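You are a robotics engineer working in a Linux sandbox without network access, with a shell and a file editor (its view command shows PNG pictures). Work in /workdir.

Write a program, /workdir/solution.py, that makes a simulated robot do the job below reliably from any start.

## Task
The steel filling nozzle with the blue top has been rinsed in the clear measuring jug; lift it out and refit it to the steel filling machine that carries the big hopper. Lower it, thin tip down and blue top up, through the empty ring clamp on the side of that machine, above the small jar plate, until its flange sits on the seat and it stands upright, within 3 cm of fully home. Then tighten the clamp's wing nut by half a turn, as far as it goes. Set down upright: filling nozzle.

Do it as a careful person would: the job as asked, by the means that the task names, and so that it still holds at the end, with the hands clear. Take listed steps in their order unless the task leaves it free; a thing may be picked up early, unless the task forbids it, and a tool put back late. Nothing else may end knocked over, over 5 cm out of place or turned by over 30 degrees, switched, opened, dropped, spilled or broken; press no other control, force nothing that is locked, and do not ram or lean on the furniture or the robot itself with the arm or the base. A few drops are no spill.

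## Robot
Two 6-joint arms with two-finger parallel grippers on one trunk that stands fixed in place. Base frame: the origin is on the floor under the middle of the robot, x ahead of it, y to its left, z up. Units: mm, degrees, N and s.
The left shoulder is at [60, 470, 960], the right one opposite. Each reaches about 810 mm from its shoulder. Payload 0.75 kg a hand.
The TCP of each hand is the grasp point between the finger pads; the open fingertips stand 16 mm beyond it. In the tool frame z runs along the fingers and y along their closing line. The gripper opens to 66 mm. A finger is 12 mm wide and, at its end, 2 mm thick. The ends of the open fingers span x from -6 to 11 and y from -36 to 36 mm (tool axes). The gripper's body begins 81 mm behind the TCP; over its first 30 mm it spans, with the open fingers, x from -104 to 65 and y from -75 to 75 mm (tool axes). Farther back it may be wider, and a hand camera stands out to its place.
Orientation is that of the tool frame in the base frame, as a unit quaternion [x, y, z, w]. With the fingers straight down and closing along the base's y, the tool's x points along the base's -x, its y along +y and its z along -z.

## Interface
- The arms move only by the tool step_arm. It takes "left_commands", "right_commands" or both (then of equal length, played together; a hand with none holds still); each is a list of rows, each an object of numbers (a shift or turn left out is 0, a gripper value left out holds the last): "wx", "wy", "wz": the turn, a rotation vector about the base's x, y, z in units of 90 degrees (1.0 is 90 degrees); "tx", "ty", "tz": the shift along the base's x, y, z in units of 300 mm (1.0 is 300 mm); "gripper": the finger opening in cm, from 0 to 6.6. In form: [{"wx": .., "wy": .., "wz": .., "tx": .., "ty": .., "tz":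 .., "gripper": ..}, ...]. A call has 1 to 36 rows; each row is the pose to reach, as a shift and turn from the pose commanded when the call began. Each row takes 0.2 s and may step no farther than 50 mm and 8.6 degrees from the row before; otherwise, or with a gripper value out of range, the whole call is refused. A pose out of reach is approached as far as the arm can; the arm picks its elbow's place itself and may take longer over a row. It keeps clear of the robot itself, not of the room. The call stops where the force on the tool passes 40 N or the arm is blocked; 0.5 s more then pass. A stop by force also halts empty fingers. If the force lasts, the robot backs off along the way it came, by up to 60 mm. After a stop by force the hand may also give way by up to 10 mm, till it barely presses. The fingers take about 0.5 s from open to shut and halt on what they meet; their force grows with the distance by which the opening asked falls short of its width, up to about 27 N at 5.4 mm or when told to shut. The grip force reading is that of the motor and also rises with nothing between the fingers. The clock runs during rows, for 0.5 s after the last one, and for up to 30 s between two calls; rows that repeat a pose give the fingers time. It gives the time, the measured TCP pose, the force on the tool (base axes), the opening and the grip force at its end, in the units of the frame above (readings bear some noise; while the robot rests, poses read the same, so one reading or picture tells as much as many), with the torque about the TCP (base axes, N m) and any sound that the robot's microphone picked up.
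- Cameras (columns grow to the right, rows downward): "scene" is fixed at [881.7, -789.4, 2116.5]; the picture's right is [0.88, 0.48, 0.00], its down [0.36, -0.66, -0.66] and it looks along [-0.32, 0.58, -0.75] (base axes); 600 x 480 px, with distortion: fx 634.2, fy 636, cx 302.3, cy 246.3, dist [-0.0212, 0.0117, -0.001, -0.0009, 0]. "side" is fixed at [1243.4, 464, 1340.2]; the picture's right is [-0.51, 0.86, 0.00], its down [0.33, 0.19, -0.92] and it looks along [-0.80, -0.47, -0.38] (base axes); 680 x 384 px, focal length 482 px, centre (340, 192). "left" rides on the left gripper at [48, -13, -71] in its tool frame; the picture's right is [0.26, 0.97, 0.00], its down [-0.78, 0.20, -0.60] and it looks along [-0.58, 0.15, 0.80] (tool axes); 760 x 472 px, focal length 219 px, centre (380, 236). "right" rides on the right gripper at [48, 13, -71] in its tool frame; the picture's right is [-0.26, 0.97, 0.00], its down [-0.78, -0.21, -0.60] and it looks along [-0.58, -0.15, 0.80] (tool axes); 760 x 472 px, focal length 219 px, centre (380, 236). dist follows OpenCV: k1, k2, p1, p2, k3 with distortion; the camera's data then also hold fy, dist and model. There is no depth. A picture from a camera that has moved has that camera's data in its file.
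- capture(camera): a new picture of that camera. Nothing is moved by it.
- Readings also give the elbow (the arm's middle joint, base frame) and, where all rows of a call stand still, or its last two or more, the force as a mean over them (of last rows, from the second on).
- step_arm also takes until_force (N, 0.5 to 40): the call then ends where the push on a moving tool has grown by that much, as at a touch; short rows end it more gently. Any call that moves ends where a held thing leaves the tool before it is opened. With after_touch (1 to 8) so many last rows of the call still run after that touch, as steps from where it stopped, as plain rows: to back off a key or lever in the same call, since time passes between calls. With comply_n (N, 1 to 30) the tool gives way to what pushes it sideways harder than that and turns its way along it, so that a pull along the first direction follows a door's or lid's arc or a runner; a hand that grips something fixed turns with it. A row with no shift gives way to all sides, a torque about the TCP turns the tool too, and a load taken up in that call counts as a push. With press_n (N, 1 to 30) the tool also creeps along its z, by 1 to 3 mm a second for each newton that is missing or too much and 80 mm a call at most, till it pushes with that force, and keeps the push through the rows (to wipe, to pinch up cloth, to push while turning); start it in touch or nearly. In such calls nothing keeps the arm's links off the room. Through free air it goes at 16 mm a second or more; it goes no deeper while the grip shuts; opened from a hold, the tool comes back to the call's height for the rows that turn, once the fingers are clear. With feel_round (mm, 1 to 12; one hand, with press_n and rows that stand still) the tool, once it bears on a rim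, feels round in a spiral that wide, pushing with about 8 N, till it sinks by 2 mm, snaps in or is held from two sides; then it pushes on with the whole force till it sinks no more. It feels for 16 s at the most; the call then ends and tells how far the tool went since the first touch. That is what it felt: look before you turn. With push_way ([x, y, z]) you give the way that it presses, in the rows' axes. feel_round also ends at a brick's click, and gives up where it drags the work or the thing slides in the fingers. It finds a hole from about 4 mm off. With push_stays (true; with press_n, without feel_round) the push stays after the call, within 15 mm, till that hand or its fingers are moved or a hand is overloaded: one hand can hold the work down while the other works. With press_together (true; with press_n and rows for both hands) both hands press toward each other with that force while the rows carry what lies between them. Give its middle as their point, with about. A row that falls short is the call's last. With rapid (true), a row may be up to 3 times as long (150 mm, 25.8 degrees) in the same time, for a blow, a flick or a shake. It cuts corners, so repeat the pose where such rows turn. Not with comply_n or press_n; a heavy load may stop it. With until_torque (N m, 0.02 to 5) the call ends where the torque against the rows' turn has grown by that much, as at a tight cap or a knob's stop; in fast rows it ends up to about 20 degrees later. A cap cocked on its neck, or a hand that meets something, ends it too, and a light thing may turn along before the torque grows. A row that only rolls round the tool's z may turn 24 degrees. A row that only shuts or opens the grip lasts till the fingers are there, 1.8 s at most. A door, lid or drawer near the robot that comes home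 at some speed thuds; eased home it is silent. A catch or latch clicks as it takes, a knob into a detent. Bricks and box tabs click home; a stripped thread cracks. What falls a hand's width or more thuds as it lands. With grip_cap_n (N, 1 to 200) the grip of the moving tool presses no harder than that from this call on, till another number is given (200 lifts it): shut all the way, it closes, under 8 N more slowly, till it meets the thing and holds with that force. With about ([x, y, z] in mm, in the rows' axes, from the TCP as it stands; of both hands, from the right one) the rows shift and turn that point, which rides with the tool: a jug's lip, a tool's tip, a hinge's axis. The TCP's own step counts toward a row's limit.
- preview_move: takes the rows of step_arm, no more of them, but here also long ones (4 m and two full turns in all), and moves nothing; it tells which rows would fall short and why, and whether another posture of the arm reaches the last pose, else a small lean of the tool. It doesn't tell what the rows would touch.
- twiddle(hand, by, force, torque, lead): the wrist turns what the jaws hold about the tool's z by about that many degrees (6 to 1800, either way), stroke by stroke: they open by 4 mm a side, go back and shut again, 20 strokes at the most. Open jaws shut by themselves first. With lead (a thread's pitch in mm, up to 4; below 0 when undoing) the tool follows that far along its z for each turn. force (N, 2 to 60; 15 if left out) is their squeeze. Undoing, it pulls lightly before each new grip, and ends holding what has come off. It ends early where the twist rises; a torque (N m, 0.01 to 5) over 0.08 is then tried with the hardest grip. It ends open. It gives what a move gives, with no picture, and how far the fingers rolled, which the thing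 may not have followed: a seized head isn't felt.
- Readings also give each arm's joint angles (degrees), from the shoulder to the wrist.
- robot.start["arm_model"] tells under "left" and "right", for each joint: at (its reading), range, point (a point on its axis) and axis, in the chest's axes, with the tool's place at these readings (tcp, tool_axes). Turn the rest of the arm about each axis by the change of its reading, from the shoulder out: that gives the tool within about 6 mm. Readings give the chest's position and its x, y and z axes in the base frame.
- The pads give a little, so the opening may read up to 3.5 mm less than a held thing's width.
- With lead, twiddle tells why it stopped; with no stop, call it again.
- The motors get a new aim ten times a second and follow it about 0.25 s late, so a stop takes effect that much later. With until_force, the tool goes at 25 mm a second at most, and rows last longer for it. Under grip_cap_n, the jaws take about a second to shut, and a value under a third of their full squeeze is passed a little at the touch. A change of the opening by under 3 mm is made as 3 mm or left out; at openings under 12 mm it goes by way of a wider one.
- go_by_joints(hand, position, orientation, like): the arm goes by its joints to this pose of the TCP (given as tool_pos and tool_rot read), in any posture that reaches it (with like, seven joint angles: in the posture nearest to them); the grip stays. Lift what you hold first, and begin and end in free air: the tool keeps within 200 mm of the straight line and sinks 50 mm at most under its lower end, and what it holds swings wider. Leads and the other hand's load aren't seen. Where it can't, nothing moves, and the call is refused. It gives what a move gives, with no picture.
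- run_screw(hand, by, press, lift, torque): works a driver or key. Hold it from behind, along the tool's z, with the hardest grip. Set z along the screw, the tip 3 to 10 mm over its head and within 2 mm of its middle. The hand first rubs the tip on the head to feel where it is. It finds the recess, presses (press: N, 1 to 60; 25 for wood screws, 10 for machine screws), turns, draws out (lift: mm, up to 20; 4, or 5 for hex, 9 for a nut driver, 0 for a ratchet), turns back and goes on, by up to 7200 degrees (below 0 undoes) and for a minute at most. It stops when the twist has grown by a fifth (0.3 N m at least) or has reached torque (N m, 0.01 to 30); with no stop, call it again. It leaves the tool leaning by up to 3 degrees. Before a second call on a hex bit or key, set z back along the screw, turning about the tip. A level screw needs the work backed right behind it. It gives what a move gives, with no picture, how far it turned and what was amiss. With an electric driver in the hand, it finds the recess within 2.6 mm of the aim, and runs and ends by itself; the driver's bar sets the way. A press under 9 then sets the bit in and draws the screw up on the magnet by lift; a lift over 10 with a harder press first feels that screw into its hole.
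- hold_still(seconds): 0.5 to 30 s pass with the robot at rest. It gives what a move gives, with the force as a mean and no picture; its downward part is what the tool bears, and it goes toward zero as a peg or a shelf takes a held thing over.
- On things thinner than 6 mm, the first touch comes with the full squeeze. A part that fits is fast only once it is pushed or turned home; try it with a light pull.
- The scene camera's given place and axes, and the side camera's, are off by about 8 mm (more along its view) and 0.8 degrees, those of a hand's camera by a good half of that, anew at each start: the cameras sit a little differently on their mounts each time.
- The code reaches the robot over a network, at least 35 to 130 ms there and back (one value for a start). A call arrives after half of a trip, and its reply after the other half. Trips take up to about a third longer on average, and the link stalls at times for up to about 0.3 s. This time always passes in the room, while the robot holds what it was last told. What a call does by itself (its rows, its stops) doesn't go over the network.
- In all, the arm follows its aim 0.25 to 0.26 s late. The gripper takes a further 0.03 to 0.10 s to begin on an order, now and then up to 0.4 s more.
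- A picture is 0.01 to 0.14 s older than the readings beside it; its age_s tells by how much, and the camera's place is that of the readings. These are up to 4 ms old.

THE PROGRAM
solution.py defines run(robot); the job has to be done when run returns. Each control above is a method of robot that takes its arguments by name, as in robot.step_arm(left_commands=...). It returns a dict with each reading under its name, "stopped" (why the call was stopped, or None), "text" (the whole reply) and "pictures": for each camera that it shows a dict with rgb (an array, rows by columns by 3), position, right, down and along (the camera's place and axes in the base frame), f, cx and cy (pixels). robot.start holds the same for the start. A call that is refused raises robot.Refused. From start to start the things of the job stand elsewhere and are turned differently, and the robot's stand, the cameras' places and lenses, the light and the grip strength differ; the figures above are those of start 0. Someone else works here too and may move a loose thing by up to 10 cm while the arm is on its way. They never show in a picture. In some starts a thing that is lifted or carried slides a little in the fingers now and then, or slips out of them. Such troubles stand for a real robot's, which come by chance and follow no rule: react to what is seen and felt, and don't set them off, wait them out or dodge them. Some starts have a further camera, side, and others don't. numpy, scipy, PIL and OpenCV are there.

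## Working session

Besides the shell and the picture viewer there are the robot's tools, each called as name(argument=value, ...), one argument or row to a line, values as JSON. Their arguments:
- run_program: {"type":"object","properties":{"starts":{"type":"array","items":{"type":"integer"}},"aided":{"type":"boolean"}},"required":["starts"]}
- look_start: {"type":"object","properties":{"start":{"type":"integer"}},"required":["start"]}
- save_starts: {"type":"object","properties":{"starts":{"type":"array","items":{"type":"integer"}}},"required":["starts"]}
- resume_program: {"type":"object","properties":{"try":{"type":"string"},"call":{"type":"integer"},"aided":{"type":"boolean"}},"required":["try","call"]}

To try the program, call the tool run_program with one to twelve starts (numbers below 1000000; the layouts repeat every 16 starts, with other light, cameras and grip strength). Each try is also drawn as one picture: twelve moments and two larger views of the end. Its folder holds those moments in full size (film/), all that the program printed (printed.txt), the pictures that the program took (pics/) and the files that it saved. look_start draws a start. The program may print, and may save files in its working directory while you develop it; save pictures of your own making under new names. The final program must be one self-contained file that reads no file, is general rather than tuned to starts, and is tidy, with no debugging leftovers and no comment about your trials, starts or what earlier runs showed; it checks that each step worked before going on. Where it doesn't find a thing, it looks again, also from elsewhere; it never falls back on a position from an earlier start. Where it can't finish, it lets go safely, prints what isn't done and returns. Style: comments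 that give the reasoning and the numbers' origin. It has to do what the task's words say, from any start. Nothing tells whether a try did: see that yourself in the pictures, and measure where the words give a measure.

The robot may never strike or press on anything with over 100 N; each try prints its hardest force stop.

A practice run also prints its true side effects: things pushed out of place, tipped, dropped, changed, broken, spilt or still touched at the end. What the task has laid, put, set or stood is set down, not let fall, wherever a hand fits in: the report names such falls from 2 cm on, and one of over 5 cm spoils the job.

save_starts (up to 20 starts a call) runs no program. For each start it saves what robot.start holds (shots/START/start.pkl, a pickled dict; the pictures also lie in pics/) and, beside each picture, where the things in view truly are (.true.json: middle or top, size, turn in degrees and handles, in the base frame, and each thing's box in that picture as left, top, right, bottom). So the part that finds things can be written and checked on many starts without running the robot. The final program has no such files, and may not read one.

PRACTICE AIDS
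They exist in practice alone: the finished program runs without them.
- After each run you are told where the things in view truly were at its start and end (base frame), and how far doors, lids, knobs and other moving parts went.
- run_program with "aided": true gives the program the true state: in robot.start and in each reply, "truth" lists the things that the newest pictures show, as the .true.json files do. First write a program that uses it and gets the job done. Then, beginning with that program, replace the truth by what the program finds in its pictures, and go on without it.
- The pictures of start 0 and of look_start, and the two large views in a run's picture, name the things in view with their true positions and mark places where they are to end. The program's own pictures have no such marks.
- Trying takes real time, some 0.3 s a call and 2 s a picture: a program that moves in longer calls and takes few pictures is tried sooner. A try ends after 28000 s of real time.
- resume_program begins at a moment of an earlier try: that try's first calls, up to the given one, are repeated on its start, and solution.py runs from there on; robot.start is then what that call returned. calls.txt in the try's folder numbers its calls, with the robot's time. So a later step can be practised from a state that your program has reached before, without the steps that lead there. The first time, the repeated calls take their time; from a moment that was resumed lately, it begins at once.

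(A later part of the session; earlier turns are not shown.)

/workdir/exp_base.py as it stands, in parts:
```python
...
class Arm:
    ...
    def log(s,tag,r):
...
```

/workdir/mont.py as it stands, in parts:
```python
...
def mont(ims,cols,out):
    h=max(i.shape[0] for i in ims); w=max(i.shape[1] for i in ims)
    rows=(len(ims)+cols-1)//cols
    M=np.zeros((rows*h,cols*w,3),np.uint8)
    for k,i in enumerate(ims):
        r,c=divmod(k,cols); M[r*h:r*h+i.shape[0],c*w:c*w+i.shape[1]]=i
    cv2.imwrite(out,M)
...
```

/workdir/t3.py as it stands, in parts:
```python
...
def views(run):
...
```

```bash
cd /workdir; cat e2.py; cat e3.py; cat runs/003_start0/printed.txt | cut -c1-260; ls runs/003_start0/pics runs/002_start0/pics; cat mont.py zoom.py
```

```text
def run(robot):
    np.set_printoptions(precision=1,suppress=True)
    T={t['name']:t for t in robot.start['truth']}
    n=np.array(T['wide filling nozzle']['centre']); h=np.array(T['nozzle holder']['top'])
    side='left' if h[1]>0 else 'right'
    a=Arm(robot,side); k=a.k
    az=lambda p: np.degrees(np.arctan2(*(p-k.pt[1])[1::-1]))
    sg=1 if side=='left' else -1
    R=tool_rot(az(n)+15*sg,0,-1.8)
    n=n+9.5*R[:,1]
    p=np.r_[n[:2],1150]-120*R[:,2]
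    q=min(k.iks(p,R),key=lambda q:np.abs(q-a.q()).sum())
    a.joints(p,R,q)
    for w in (0,15,28,45,66):
        a.move(p,grip=w,hold=4); a.cap()
    a.move(np.r_[n[:2],1055]-100*R[:,2],R)
    a.move(np.r_[n[:2],1055]-40*R[:,2],R); a.settle(np.r_[n[:2],1050]-40*R[:,2],R); a.cap()
    a.move(a.cp+40*R[:,2],step=10); a.settle(np.r_[n[:2],1050],R); a.cap()
    a.move(a.cp,grip=0,hold=5); a.cap()
    a.move(a.cp+[0,0,60],step=10); a.cap()
    a.move(a.cp+[0,0,150],step=20); a.cap(); a.cap('side')
    R=tool_rot(az(h)+15*sg,0,-1.8)
    a.move(np.r_[h[:2],1275]-60*R[:,2],R); a.cap()
    g=np.r_[h[:2],1250]+[0,-10,0]
    a.move(g+[0,0,25],R); a.settle(g,R); a.cap(); a.cap('side'); a.cap('scene')
def sweep(a,tag):
    k=a.k
    q0,_=k.ik(a.cp,a.cR,a.q())
    amp=np.array([0.6,2.5,1.5,1.2,1.2,1.2])
    seq=list(np.linspace(0,-1,7)[1:])+list(np.linspace(-1,1,17)[1:])+list(np.linspace(1,-1,17)[1:])+[1,-1,0]
    for s in seq:
        p,R,_,_=k.fk(q0+s*amp)
        a.move(p,R,step=25,tag=tag)
def run(robot):
    np.set_printoptions(precision=1,suppress=True)
    T={t['name']:t for t in robot.start['truth']}
    n=np.array(T['wide filling nozzle']['centre']); h=np.array(T['nozzle holder']['top'])
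    side='left' if h[1]>0 else 'right'
    a=Arm(robot,side); k=a.k
    az=lambda p: np.degrees(np.arctan2(*(p-k.pt[1])[1::-1]))
    sg=1 if side=='left' else -1
    R=tool_rot(az(n)+15*sg,0,-1.8)
    n=n+9.5*R[:,1]
    p=np.r_[n[:2],1150]-120*R[:,2]
    q=min(k.iks(p,R),key=lambda q:np.abs(q-a.q()).sum())
    a.joints(p,R,q)
    print(robot.preview_move(**{side+'_commands':[dict(tz=0.1)]}))
    sweep(a,'free')
    a.move(np.r_[n[:2],1055]-100*R[:,2],R)
    a.move(np.r_[n[:2],1055]-40*R[:,2],R); a.settle(np.r_[n[:2],1050]-40*R[:,2],R)
    a.move(a.cp+40*R[:,2],step=10); a.settle(np.r_[n[:2],1050],R)
    a.move(a.cp,grip=0,hold=5)
    a.move(a.cp+[0,0,60],step=10)
    a.move(a.cp+[0,0,150],step=20)
    R=tool_rot(az(h)+15*sg,0,-1.8)
    a.move(np.r_[h[:2],1280]-50*R[:,2],R)
    sweep(a,'load')
joints t 3.3 stop None pos [ 368.   106.3 1148.8] err [ 1.5  1.2 -1.2] [-0.2  0.2  0.3] F [0.2, -2.2, 4.7] T [-0.14, -0.11, 0.3] w 66.0 0.0 q [  63.    -7.5  120.2 -120.4   39.4  -50.6] pics []
move t 5.3 stop None pos [ 366.3  104.9 1147.3] err [-0.2 -0.2 -2.7] [ 0.3  0.2 -0. ] F [-3.3, 1.0, 3.1] T [-0.12, -0.11, 0.35] w 0.0 21.7 q [  63.2   -7.4  120.3 -120.5   39.3  -51. ] pics []
cap t None stop None pos [ 366.3  104.9 1147.3] err [-0.2 -0.2 -2.7] [ 0.3  0.2 -0. ] F [-3.3, 1.0, 3.1] T [-0.12, -0.11, 0.35] w 0.0 21.7 q [  63.2   -7.4  120.3 -120.5   39.3  -51. ] pics ['left']
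      {'name': 'wide filling nozzle', 'centre': [475.0, 53.0, 968.0], 'yaw': -90.0, 'tilt': 0, 'foot_top_z': [852.0, 1084.0]}
      {'name': 'clamp wing nut', 'centre': [724.0, 272.0, 1023.0], 'now': 180.0}
      {'name': 'nozzle clamp', 'centre': [733.0, 310.0, 1024.0], 'now': 0.0}
move t 7.3 stop None pos [ 366.4  104.9 1146.9] err [-0.1 -0.2 -3.1] [ 0.4  0.3 -0. ] F [-1.0, 1.2, 4.0] T [0.01, 0.06, -0.02] w 15.0 0.1 q [  63.2   -7.4  120.4 -120.5   39.3  -50.9] pics []
cap t None stop None pos [ 366.4  104.9 1146.9] err [-0.1 -0.2 -3.1] [ 0.4  0.3 -0. ] F [-1.0, 1.2, 4.0] T [0.01, 0.06, -0.02] w 15.0 0.1 q [  63.2   -7.4  120.4 -120.5   39.3  -50.9] pics ['left']
      {'name': 'wide filling nozzle', 'centre': [475.0, 53.0, 968.0], 'yaw': -90.0, 'tilt': 0, 'foot_top_z': [852.0, 1084.0]}
      {'name': 'clamp wing nut', 'centre': [724.0, 272.0, 1023.0], 'now': 180.0}
      {'name': 'nozzle clamp', 'centre': [733.0, 310.0, 1024.0], 'now': 0.0}
move t 9.1 stop None pos [ 366.1  104.8 1146.6] err [-0.4 -0.3 -3.4] [ 0.4  0.3 -0. ] F [-1.4, 2.4, 3.5] T [0.03, 0.01, 0.04] w 28.1 0.1 q [  63.2   -7.4  120.4 -120.5   39.3  -50.8] pics []
cap t None stop None pos [ 366.1  104.8 1146.6] err [-0.4 -0.3 -3.4] [ 0.4  0.3 -0. ] F [-1.4, 2.4, 3.5] T [0.03, 0.01, 0.04] w 28.1 0.1 q [  63.2   -7.4  120.4 -120.5   39.3  -50.8] pics ['left']
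      {'name': 'wide filling nozzle', 'centre': [475.0, 53.0, 968.0], 'yaw': -90.0, 'tilt': 0, 'foot_top_z': [852.0, 1084.0]}
      {'name': 'clamp wing nut', 'centre': [724.0, 272.0, 1023.0], 'now': 180.0}
      {'name': 'nozzle clamp', 'centre': [733.0, 310.0, 1024.0], 'now': 0.0}
move t 11.1 stop None pos [ 366.1  104.8 1146.3] err [-0.4 -0.3 -3.7] [ 0.4  0.3 -0. ] F [-1.2, 3.4, 1.3] T [-0.01, -0.17, 0.09] w 45.1 0.0 q [  63.2   -7.4  120.4 -120.5   39.2  -50.8] pics []
cap t None stop None pos [ 366.1  104.8 1146.3] err [-0.4 -0.3 -3.7] [ 0.4  0.3 -0. ] F [-1.2, 3.4, 1.3] T [-0.01, -0.17, 0.09] w 45.1 0.0 q [  63.2   -7.4  120.4 -120.5   39.2  -50.8] pics ['left']
      {'name': 'wide filling nozzle', 'centre': [475.0, 53.0, 968.0], 'yaw': -90.0, 'tilt': 0, 'foot_top_z': [852.0, 1084.0]}
      {'name': 'clamp wing nut', 'centre': [724.0, 272.0, 1023.0], 'now': 180.0}
      {'name': 'nozzle clamp', 'centre': [733.0, 310.0, 1024.0], 'now': 0.0}
move t 13.2 stop None pos [ 366.3  104.9 1146. ] err [-0.2 -0.2 -4. ] [ 0.4  0.3 -0. ] F [-1.3, 2.9, 1.5] T [0.02, -0.15, 0.07] w 66.0 0.0 q [  63.2   -7.4  120.4 -120.5   39.2  -50.8] pics []
cap t None stop None pos [ 366.3  104.9 1146. ] err [-0.2 -0.2 -4. ] [ 0.4  0.3 -0. ] F [-1.3, 2.9, 1.5] T [0.02, -0.15, 0.07] w 66.0 0.0 q [  63.2   -7.4  120.4 -120.5   39.2  -50.8] pics ['left']
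      {'name': 'wide filling nozzle', 'centre': [475.0, 53.0, 968.0], 'yaw': -90.0, 'tilt': 0, 'foot_top_z': [852.0, 1084.0]}
      {'name': 'clamp wing nut', 'centre': [724.0, 272.0, 1023.0], 'now': 180.0}
      {'name': 'nozzle clamp', 'centre': [733.0, 310.0, 1024.0], 'now': 0.0}
move t 14.8 stop None pos [ 384.4   94.5 1052.2] err [ 0.6 -0.5 -2.8] [ 0.1  0.6 -0.2] F [0.2, -2.6, 7.1] T [0.18, 0.31, -0.1] w 66.0 0.0 q [  61.1    5.6  125.8 -137.6   49.4  -28.4] pics []
move t 16.1 stop None pos [ 434.1   66.5 1046.5] err [-1.5  1.6 -8.5] [ 0.7  0.8 -0. ] F [-8.6, 8.6, 0.9] T [-0.22, -0.2, 0.25] w 66.0 0.2 q [  56.4   13.9  114.8 -141.    44.7  -27.9] pics []
settle t 16.9 stop None pos [ 436.    64.3 1048.9] err [-1.2  1.  -9.6] [ 0.9  1.1 -0.3] F [-6.5, 10.1, 3.2] T [0.16, 0.38, -0.11] w 66.0 0.1 q [  56.3   14.2  114.1 -141.6   44.9  -27.4] pics []
settle t 17.7 stop None pos [ 436.3   65.1 1050.2] err [-0.5  1.3 -9.4] [0.8 1.  0.1] F [-4.1, 9.7, 2.9] T [0.18, 0.24, -0.27] w 66.0 0.0 q [  56.4   14.2  114.1 -141.2   45.5  -27.6] pics []
cap t None stop None pos [ 436.3   65.1 1050.2] err [-0.5  1.3 -9.4] [0.8 1.  0.1] F [-4.1, 9.7, 2.9] T [0.18, 0.24, -0.27] w 66.0 0.0 q [  56.4   14.2  114.1 -141.2   45.5  -27.6] pics ['left']
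      {'name': 'wide filling nozzle', 'centre': [475.0, 53.0, 968.0], 'yaw': -90.0, 'tilt': 0, 'foot_top_z': [852.0, 1084.0]}
      {'name': 'clamp wing nut', 'centre': [724.0, 272.0, 1023.0], 'now': 180.0}
      {'name': 'nozzle clamp', 'centre': [733.0, 310.0, 1024.0], 'now': 0.0}
move t 19.4 stop None pos [ 469.8   45.  1051.2] err [-1.6  1.3 -8.4] [0.6 0.9 0.1] F [-9.2, 10.4, 1.3] T [-0.21, -0.17, 0.24] w 66.0 0.0 q [  54.    19.7  105.4 -142.1   41.9  -28.2] pics []
settle t 20.2 stop None pos [ 471.    44.2 1050.5] err [-0.8  0.7 -7.9] [0.8 0.8 0.1] F [-6.7, 7.5, 1.0] T [-0.19, -0.23, 0.26] w 66.0 0.1 q [  53.8   19.7  105.2 -142.7   41.4  -28.2] pics []
cap t None stop None pos [ 471.    44.2 1050.5] err [-0.8  0.7 -7.9] [0.8 0.8 0.1] F [-6.7, 7.5, 1.0] T [-0.19, -0.23, 0.26] w 66.0 0.1 q [  53.8   19.7  105.2 -142.7   41.4  -28.2] pics ['left']
      {'name': 'wide filling nozzle', 'centre': [475.0, 53.0, 968.0], 'yaw': -90.0, 'tilt': 0, 'foot_top_z': [852.0, 1084.0]}
      {'name': 'clamp wing nut', 'centre': [724.0, 272.0, 1023.0], 'now': 180.0}
      {'name': 'nozzle clamp', 'centre': [733.0, 310.0, 1024.0], 'now': 0.0}
move t 22.6 stop None pos [ 471.4   44.1 1050.6] err [-0.4  0.6 -7.8] [0.9 0.8 0. ] F [-5.9, 5.9, 2.4] T [0.0, 0.12, 0.1] w 24.5 27.7 q [  53.7   19.8  105.2 -142.8   41.3  -28.2] pics []
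cap t None stop None pos [ 471.4   44.1 1050.6] err [-0.4  0.6 -7.8] [0.9 0.8 0. ] F [-5.9, 5.9, 2.4] T [0.0, 0.12, 0.1] w 24.5 27.7 q [  53.7   19.8  105.2 -142.8   41.3  -28.2] pics ['left']
      {'name': 'wide filling nozzle', 'centre': [474.0, 51.0, 968.0], 'yaw': -90.0, 'tilt': 1, 'foot_top_z': [852.0, 1085.0]}
      {'name': 'clamp wing nut', 'centre': [724.0, 272.0, 1023.0], 'now': 180.0}
      {'name': 'nozzle clamp', 'centre': [733.0, 310.0, 1024.0], 'now': 0.0}
move t 24.6 stop None pos [ 475.3   39.3 1077.9] err [  3.5  -4.2 -40.5] [3.1 2.7 0.1] F [1.2, -1.8, -13.6] T [-0.11, -0.32, 0.15] w 24.5 27.2 q [  53.7   17.2  100.9 -134.1   33.9  -38.9] pics []
cap t None stop None pos [ 475.3   39.3 1077.9] err [  3.5  -4.2 -40.5] [3.1 2.7 0.1] F [1.2, -1.8, -13.6] T [-0.11, -0.32, 0.15] w 24.5 27.2 q [  53.7   17.2  100.9 -134.1   33.9  -38.9] pics ['left']
      {'name': 'wide filling nozzle', 'centre': [476.0, 47.0, 996.0], 'yaw': -90.0, 'tilt': 2, 'foot_top_z': [879.0, 1113.0]}
      {'name': 'clamp wing nut', 'centre': [724.0, 272.0, 1023.0], 'now': 180.0}
      {'name': 'nozzle clamp', 'centre': [733.0, 310.0, 1024.0], 'now': 0.0}
move t 27.0 stop None pos [ 481.2   32.1 1227.4] err [  9.4 -11.4 -41. ] [3.2 2.5 0.2] F [0.7, -2.0, -9.4] T [0.04, -0.05, 0.13] w 24.5 26.6 q [ 53.7  11.8  79.1 -85.5  23.7 -93.5] pics []
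cap t None stop None pos [ 481.2   32.1 1227.4] err [  9.4 -11.4 -41. ] [3.2 2.5 0.2] F [0.7, -2.0, -9.4] T [0.04, -0.05, 0.13] w 24.5 26.6 q [ 53.7  11.8  79.1 -85.5  23.7 -93.5] pics ['left']
      {'name': 'wide filling nozzle', 'centre': [481.0, 35.0, 1148.0], 'yaw': -91.0, 'tilt': 1, 'foot_top_z': [1032.0, 1265.0]}
      {'name': 'clamp wing nut', 'centre': [724.0, 272.0, 1023.0], 'now': 180.0}
      {'name': 'nozzle clamp', 'centre': [733.0, 310.0, 1024.0], 'now': 0.0}
cap t None stop None pos [ 481.2   32.1 1227.4] err [  9.4 -11.4 -41. ] [3.2 2.5 0.2] F [0.7, -2.0, -9.4] T [0.04, -0.05, 0.13] w 24.5 26.6 q [ 53.7  11.8  79.1 -85.5  23.7 -93.5] pics ['side']
      {'name': 'wide filling nozzle', 'centre': [481.0, 35.0, 1149.0], 'yaw': -91.0, 'tilt': 1, 'foot_top_z': [1032.0, 1265.0]}
      {'name': 'clamp wing nut', 'centre': [724.0, 272.0, 1023.0], 'now': 180.0}
      {'name': 'nozzle clamp', 'centre': [733.0, 310.0, 1024.0], 'now': 0.0}
move t 30.9 stop None pos [ 695.4  312.9 1254.2] err [  5.3  -4.2 -20.8] [ 0.3  2.1 -0.2] F [-18.7, 8.7, -10.8] T [0.1, -0.19, -0.31] w 24.5 26.8 q [  20.9   22.6   58.4  -66.    25.8 -114. ] pics []
cap t None stop None pos [ 695.4  312.9 1254.2] err [  5.3  -4.2 -20.8] [ 0.3  2.1 -0.2] F [-18.7, 8.7, -10.8] T [0.1, -0.19, -0.31] w 24.5 26.8 q [  20.9   22.6   58.4  -66.    25.8 -114. ] pics ['left']
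      {'name': 'wide filling nozzle', 'centre': [697.0, 316.0, 1176.0], 'yaw': -58.0, 'tilt': 1, 'foot_top_z': [1060.0, 1293.0]}
      {'name': 'clamp wing nut', 'centre': [724.0, 272.0, 1023.0], 'now': 180.0}
      {'name': 'nozzle clamp', 'centre': [733.0, 310.0, 1024.0], 'now': 0.0}
move t 32.3 stop None pos [ 753.4  306.2 1259.1] err [  3.4  -3.8 -15.9] [ 0.5  1.5 -0.1] F [-10.5, 6.9, -4.0] T [0.05, -0.22, -0.08] w 24.5 27.0 q [  19.3   46.6   15.3  -39.2   36.3 -144.9] pics []
settle t 33.6 stop None pos [ 758.   305.7 1225.4] err [ 11.4  -8.1 -40.5] [ 0.3  3.4 -0.3] F [26.3, -14.2, 4.2] T [-0.21, 0.21, 0.25] w 24.5 26.8 q [  19.1   40.1   34.3  -52.7   27.6 -128.1] pics []
settle t 35.4 stop None pos [ 755.2  310.3 1235.8] err [ 16.6  -7.8 -54.7] [ 1.3  4.7 -0. ] F [21.4, -11.4, -2.6] T [-0.08, 0.33, 0.3] w 24.3 27.0 q [  18.9   39.5   33.8  -52.6   28.1 -129.8] pics []
settle t 37.4 stop None pos [ 751.6  310.2 1250.8] err [ 18.2  -7.6 -53.9] [ 1.4  4.7 -0.3] F [16.1, -7.7, -4.1] T [0.0, 0.1, 0.1] w 24.3 26.9 q [  18.9   39.3   31.9  -50.9   28.2 -131. ] pics []
settle t 38.3 stop None pos [ 749.9  312.6 1254.3] err [ 18.1  -5.  -49.6] [ 1.   4.1 -0. ] F [30.3, -12.3, 1.1] T [-0.04, -0.08, -0.22] w 24.3 27.2 q [  18.9   38.8   32.6  -52.7   28.1 -128.9] pics []
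cap t None stop None pos [ 749.9  312.6 1254.3] err [ 18.1  -5.  -49.6] [ 1.   4.1 -0. ] F [30.3, -12.3, 1.1] T [-0.04, -0.08, -0.22] w 24.3 27.2 q [  18.9   38.8   32.6  -52.7   28.1 -128.9] pics ['left']
      {'name': 'wide filling nozzle', 'centre': [757.0, 315.0, 1179.0], 'yaw': -58.0, 'tilt': 5, 'foot_top_z': [1060.0, 1297.0]}
      {'name': 'clamp wing nut', 'centre': [724.0, 272.0, 1023.0], 'now': 180.0}
      {'name': 'nozzle clamp', 'centre': [733.0, 310.0, 1024.0], 'now': 0.0}
cap t None stop None pos [ 749.9  312.6 1254.3] err [ 18.1  -5.  -49.6] [ 1.   4.1 -0. ] F [30.3, -12.3, 1.1] T [-0.04, -0.08, -0.22] w 24.3 27.2 q [  18.9   38.8   32.6  -52.7   28.1 -128.9] pics ['side']
      {'name': 'wide filling nozzle', 'centre': [756.0, 315.0, 1179.0], 'yaw': -58.0, 'tilt': 5, 'foot_top_z': [1060.0, 1297.0]}
      {'name': 'clamp wing nut', 'centre': [724.0, 272.0, 1023.0], 'now': 180.0}
      {'name': 'nozzle clamp', 'centre': [733.0, 310.0, 1024.0], 'now': 0.0}
cap t None stop None pos [ 749.9  312.6 1254.3] err [ 18.1  -5.  -49.6] [ 1.   4.1 -0. ] F [30.3, -12.3, 1.1] T [-0.04, -0.08, -0.22] w 24.3 27.2 q [  18.9   38.8   32.6  -52.7   28.1 -128.9] pics ['scene']
      {'name': 'wide filling nozzle', 'centre': [756.0, 315.0, 1179.0], 'yaw': -58.0, 'tilt': 5, 'foot_top_z': [1060.0, 1297.0]}
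      {'name': 'clamp wing nut', 'centre': [724.0, 272.0, 1023.0], 'now': 180.0}
      {'name': 'nozzle clamp', 'centre': [733.0, 310.0, 1024.0], 'now': 0.0}
runs/002_start0/pics:
000_left.json
000_left.png
000_right.json
000_right.png
000_scene.json
000_scene.png
000_side.json
000_side.png
002_left.json
002_left.png
005_left.json
005_left.png
007_left.json
007_left.png
009_left.json
009_left.png
013_left.json
013_left.png
015_left.json
015_left.png
017_left.json
017_left.png
018_scene.json
018_scene.png
019_side.json
019_side.png

runs/003_start0/pics:
000_left.json
000_left.png
000_right.json
000_right.png
000_scene.json
000_scene.png
000_side.json
000_side.png
004_left.json
004_left.png
006_left.json
006_left.png
008_left.json
008_left.png
011_left.json
011_left.png
013_left.json
013_left.png
019_left.json
019_left.png
022_left.json
022_left.png
025_left.json
025_left.png
027_left.json
027_left.png
029_left.json
029_left.png
030_side.json
030_side.png
033_left.json
033_left.png
040_left.json
040_left.png
041_side.json
041_side.png
042_scene.json
042_scene.png
import sys,cv2,numpy as np
def mont(ims,cols,out):
    h=max(i.shape[0] for i in ims); w=max(i.shape[1] for i in ims)
    rows=(len(ims)+cols-1)//cols
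    M=np.zeros((rows*h,cols*w,3),np.uint8)
    for k,i in enumerate(ims):
        r,c=divmod(k,cols); M[r*h:r*h+i.shape[0],c*w:c*w+i.shape[1]]=i
    cv2.imwrite(out,M)
if __name__=='__main__':
    out=sys.argv[1]; cols=int(sys.argv[2])
    ims=[]
    for f in sys.argv[3:]:
        i=cv2.imread(f); cv2.putText(i,f[-32:],(5,15),0,0.5,(0,255,255),1); ims.append(i)
    mont(ims,cols,out)
import sys,cv2,numpy as np,json,pickle
from mont import mont
def proj(c,P):
    P=np.atleast_2d(P)-np.array(c['position']); z=P@np.array(c['along'])
    x=P@np.array(c['right'])/z; y=P@np.array(c['down'])/z
    return np.c_[c['cx']+c['f']*x,c['cy']+c.get('fy',c['f'])*y],z
if __name__=='__main__':
  for nm,out,off,half in (('wide filling nozzle','v/a.png',0,140),('nozzle holder','v/b.png',95,90)):
    ims=[]
    for s,cam in [(4,'side'),(3,'side'),(8,'side'),(10,'side'),(13,'scene'),(2,'scene'),(14,'scene'),(4,'scene'),(6,'side'),(11,'side'),(13,'side'),(15,'scene')]:
        st=pickle.load(open(f'shots/{s}/start.pkl','rb')); c=st['pictures'][cam]
        t=[x for x in json.load(open(f'shots/{s}/pics/000_{cam}.true.json'))['things'] if x['name']==nm][0]
        P=np.array(t.get('centre',t.get('top')))+[0,0,off]
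        uv,z=proj(c,P); u,v=uv[0]; r=half*c['f']/z[0]; k=240/r
        M=np.array([[k,0,240-k*u],[0,k,240-k*v]])
        ims.append(cv2.warpAffine(c['rgb'][...,::-1].copy(),M,(480,480),flags=cv2.INTER_CUBIC))
    mont(ims,4,out)
```

View /workdir/runs/003_start0/film.png

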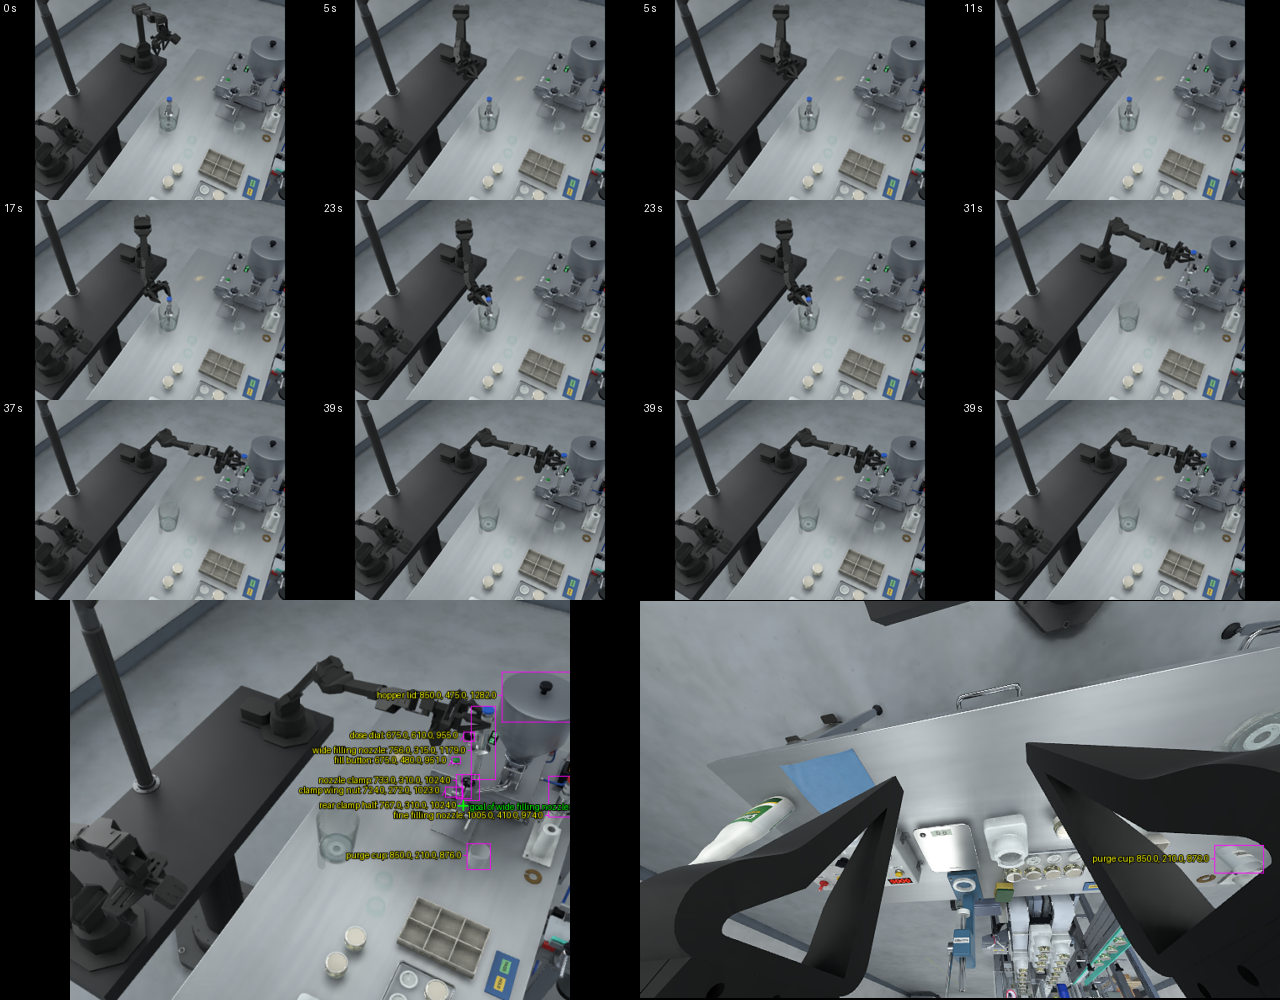

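```bash
cd /workdir; cat > t9.py <<'E'
import pickle,cv2
from mont import mont
for run,out in (('runs/002_start0','v/a.png'),('runs/003_start0','v/b.png')):
    L=pickle.load(open(run+'/log.pkl','rb')); ims=[]
    for tag,r,cp,cR in L:
        for cam,p in r.get('pictures',{}).items():
            if cam=='left': ims.append(p['rgb'][...,::-1].copy())
    if '003' in run: ims=ims[4:]
    mont(ims[:8],2,out)
E
python3 t9.py; cat e1.py
```

```text
def run(robot):
    np.set_printoptions(precision=1,suppress=True)
    T={t['name']:t for t in robot.start['truth']}
    n=np.array(T['wide filling nozzle']['centre']); h=np.array(T['nozzle holder']['top'])
    side='left' if h[1]>0 else 'right'
    a=Arm(robot,side); k=a.k
    az=lambda p: np.degrees(np.arctan2(*(p-k.pt[1])[1::-1]))
    sg=1 if side=='left' else -1
    R=tool_rot(az(h)+15*sg,10)
    p=np.r_[h[:2],1150]-150*R[:,2]
    q=min(k.iks(p,R),key=lambda q:np.abs(q-a.q()).sum())
    print(q)
    r=a.joints(p,R,q); print(r['text'])
    r=a.cap(); print(r['text'], r.keys())
    R=tool_rot(az(h)+15*sg,0)
    r=a.move(np.r_[h[:2],1100]-60*R[:,2],R); print(r['text']); a.cap()
    a.move(np.r_[h[:2],1130],R); a.cap()
    a.move(np.r_[h[:2],1070],R); a.cap()
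    a.move(np.r_[h[:2],1130]-100*R[:,2],R)
    R=tool_rot(az(n)+15*sg,0)
    a.move(np.r_[n[:2],1150]-120*R[:,2],R); a.cap()
    a.move(np.r_[n[:2],1060]-100*R[:,2],R); a.cap()
    a.move(np.r_[n[:2],1060]-40*R[:,2],R); a.cap(); a.cap('scene'); a.cap('side')
```

View /workdir/v/a.png

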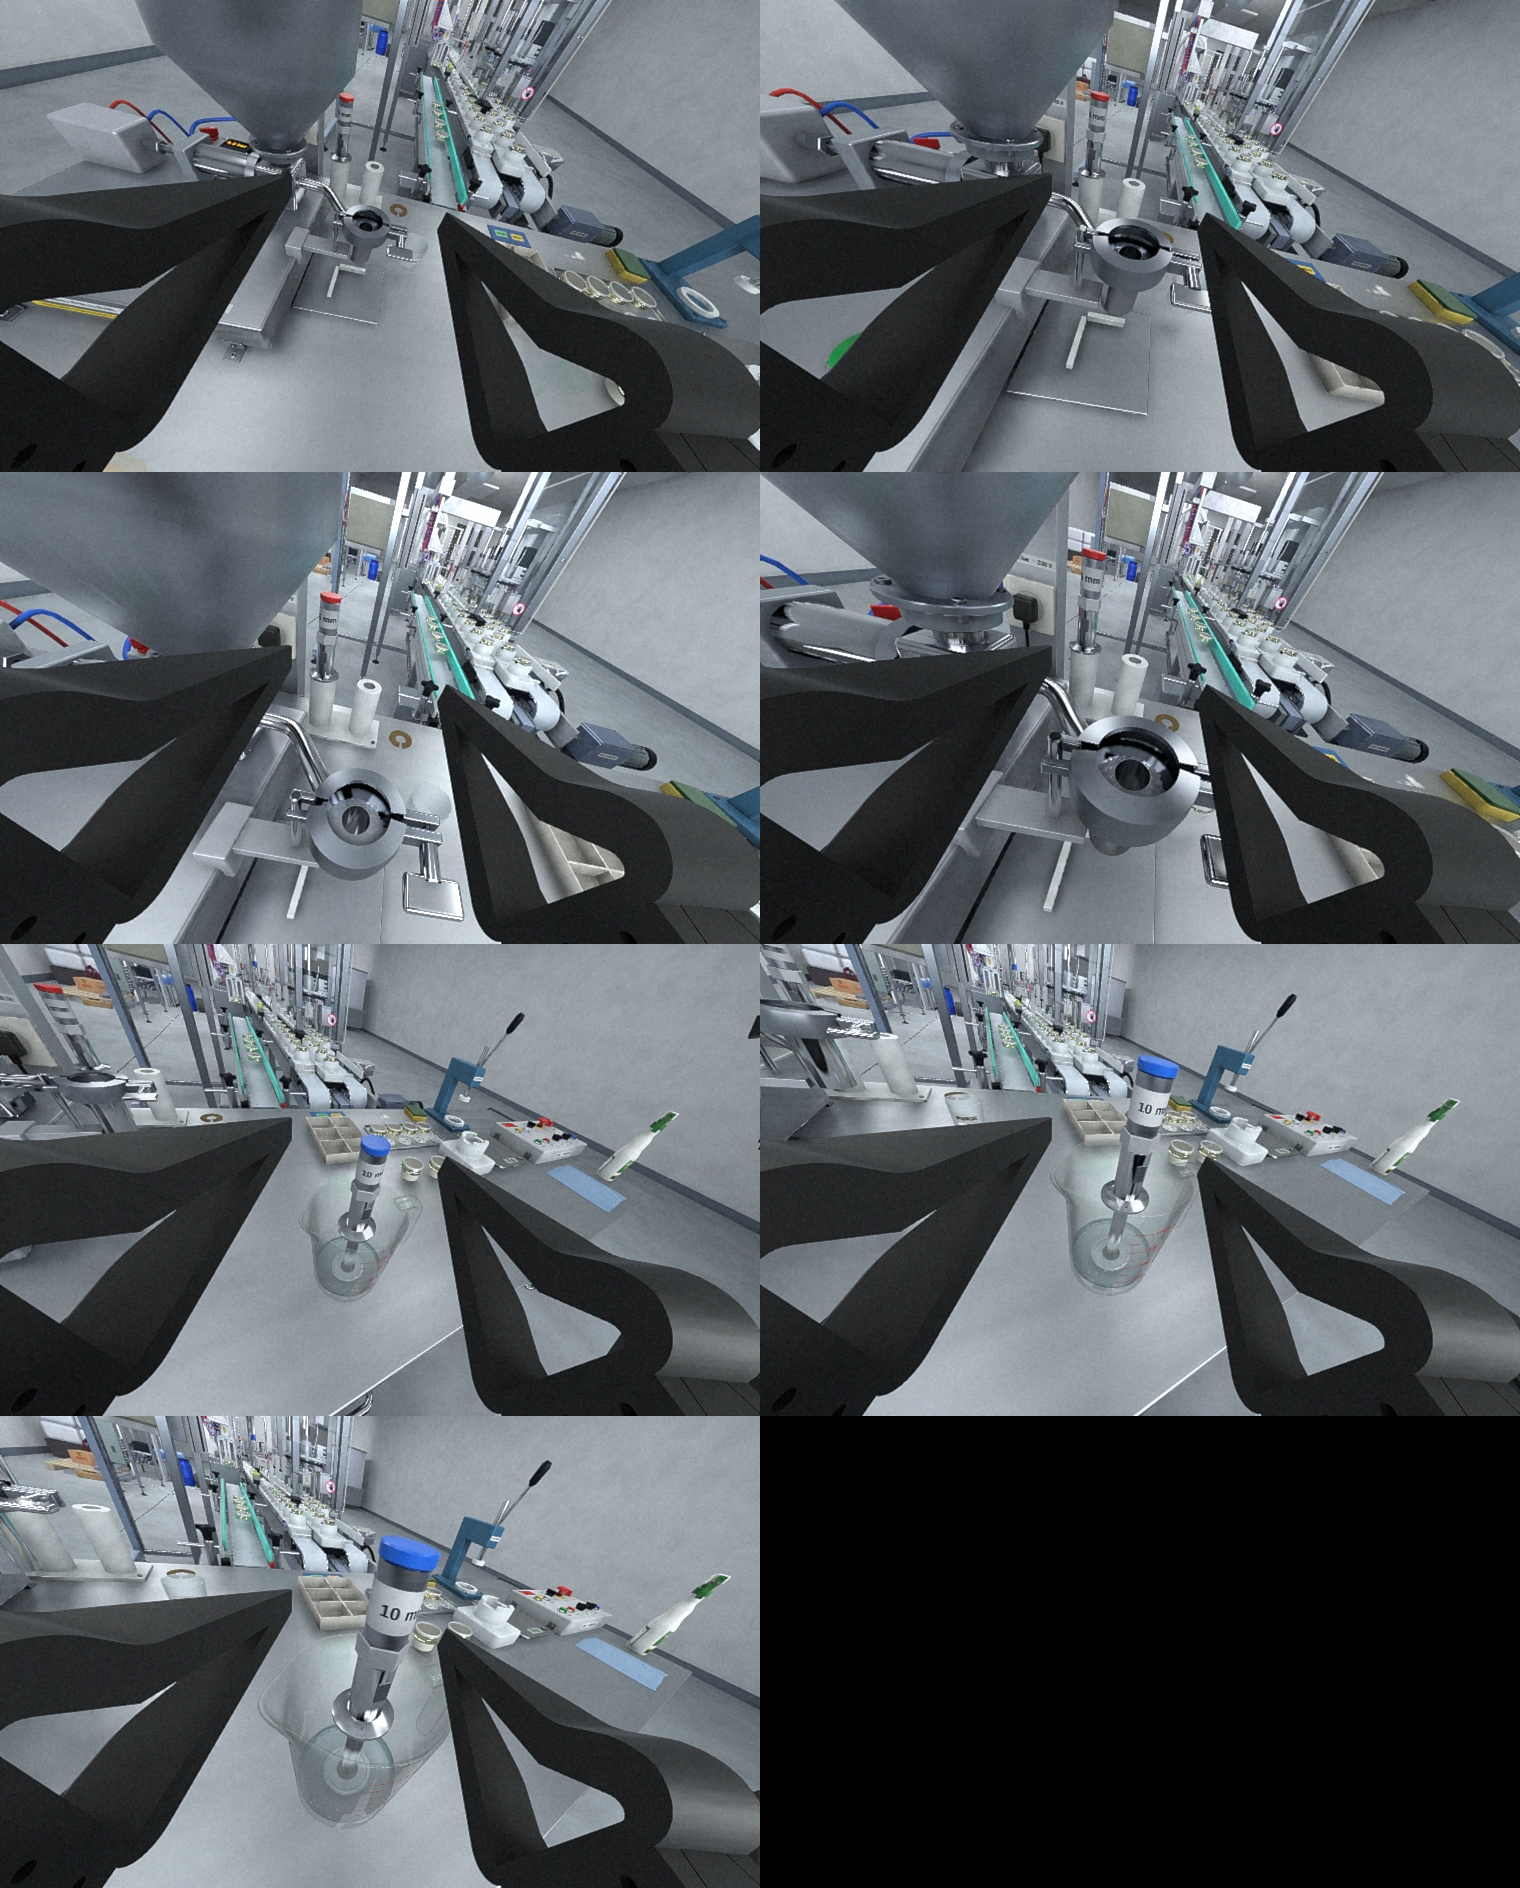

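View /workdir/v/b.png

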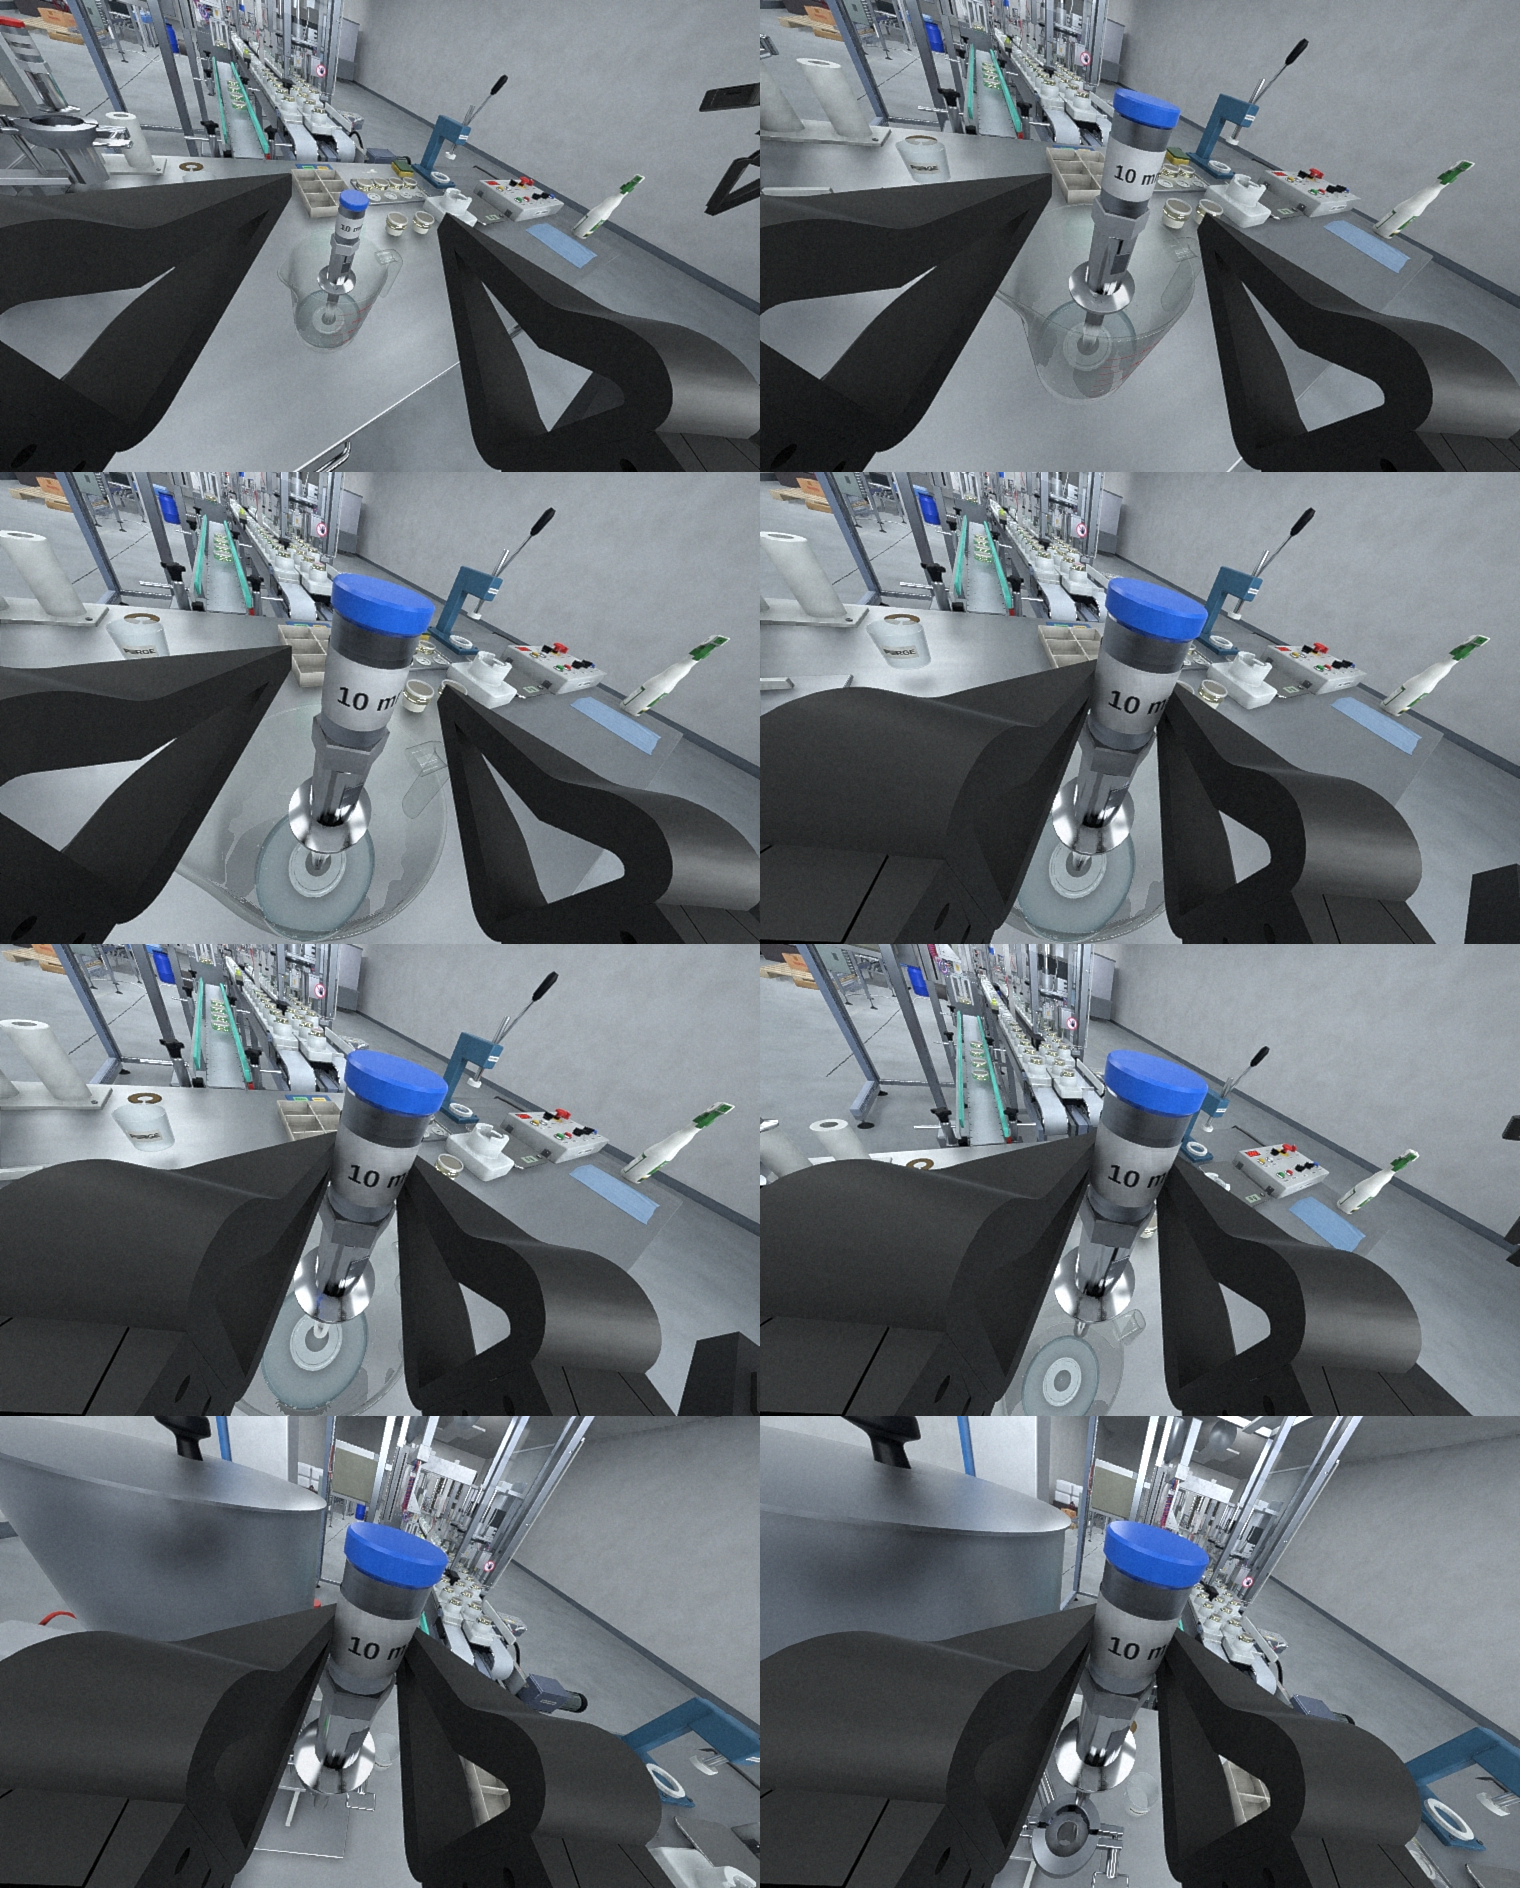

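```bash
cd /workdir; cat > t10.py <<'E'
from t3 import *
V=views('runs/002_start0')+views('runs/003_start0')
pickle.dump(V,open('V.pkl','wb'))
for i,v in enumerate(V): print(i,v.cam,v.pos)
def crop(v,x0,y0,x1,y1,k): return cv2.resize(v.rgb[y0:y1,x0:x1,::-1],None,fx=k,fy=k,interpolation=cv2.INTER_CUBIC)
mont([crop(V[15],260,90,460,440,3),crop(V[18],260,90,460,440,3),crop(V[21],260,110,460,460,3)],3,'v/a.png')
import json
print([t for t in json.load(open('shots/0/pics/000_scene.true.json'))['things'] if 'nozzle' in t['name'] or 'clamp' in t['name'] or 'jug' in t['name']])
E
python3 t10.py
```

```text
0 left [ 543.    318.2  1233.69]
1 left [ 619.17  322.66 1137.07]
2 left [ 679.7   325.43 1166.78]
3 left [ 679.4   326.19 1111.69]
4 left [ 318.69  150.21 1183.97]
5 left [ 332.66  144.92 1103.49]
6 left [ 383.7   117.7  1099.55]
7 scene [ 881.7 -789.4 2116.5]
8 side [1243.4  464.  1340.2]
9 left [ 313.43  150.32 1196.89]
10 left [ 313.44  150.38 1196.45]
11 left [ 313.56  150.24 1195.88]
12 left [ 313.65  150.25 1195.68]
13 left [ 313.74  150.13 1195.47]
14 left [ 382.83  110.05 1099.  ]
15 left [ 417.72   89.33 1099.63]
16 left [ 417.92   89.26 1099.68]
17 left [ 423.89   82.8  1130.2 ]
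18 left [ 429.79   76.91 1279.29]
19 side [1243.4  464.  1340.2]
20 left [ 627.45  323.85 1304.22]
21 left [ 679.08  323.23 1300.77]
22 side [1243.4  464.  1340.2]
23 scene [ 881.7 -789.4 2116.5]
[{'name': 'wide filling nozzle', 'centre': [475.0, 53.0, 968.0], 'size': [50.0, 50.0, 232.0], 'yaw': -90.0, 'tilt': 0, 'foot_top_z': [852.0, 1084.0], 'box': [311, 231, 332, 298]}, {'name': 'nozzle holder', 'top': [750.0, 320.0, 918.0], 'size': [20.0, 20.0], 'yaw': -90.0}, {'name': 'clamp wing nut', 'centre': [724.0, 272.0, 1023.0], 'handles': [[715.0, 272.0, 1023.0]], 'moves': 'turns', 'axis': [-1.0, 0.0, 0.0], 'pivot': [741.0, 272.0, 1023.0], 'now': 180.0, 'shut_open': [0.0, 180.0], 'box': [450, 224, 471, 236]}, {'name': 'lotion jug', 'centre': [475.0, 38.0, 920.0], 'size': [173.0, 120.0, 145.0], 'yaw': -90.0, 'tilt': 0, 'foot_top_z': [848.0, 993.0], 'handles': [[475.0, -42.0, 928.0]], 'box': [295, 242, 348, 323]}]
```

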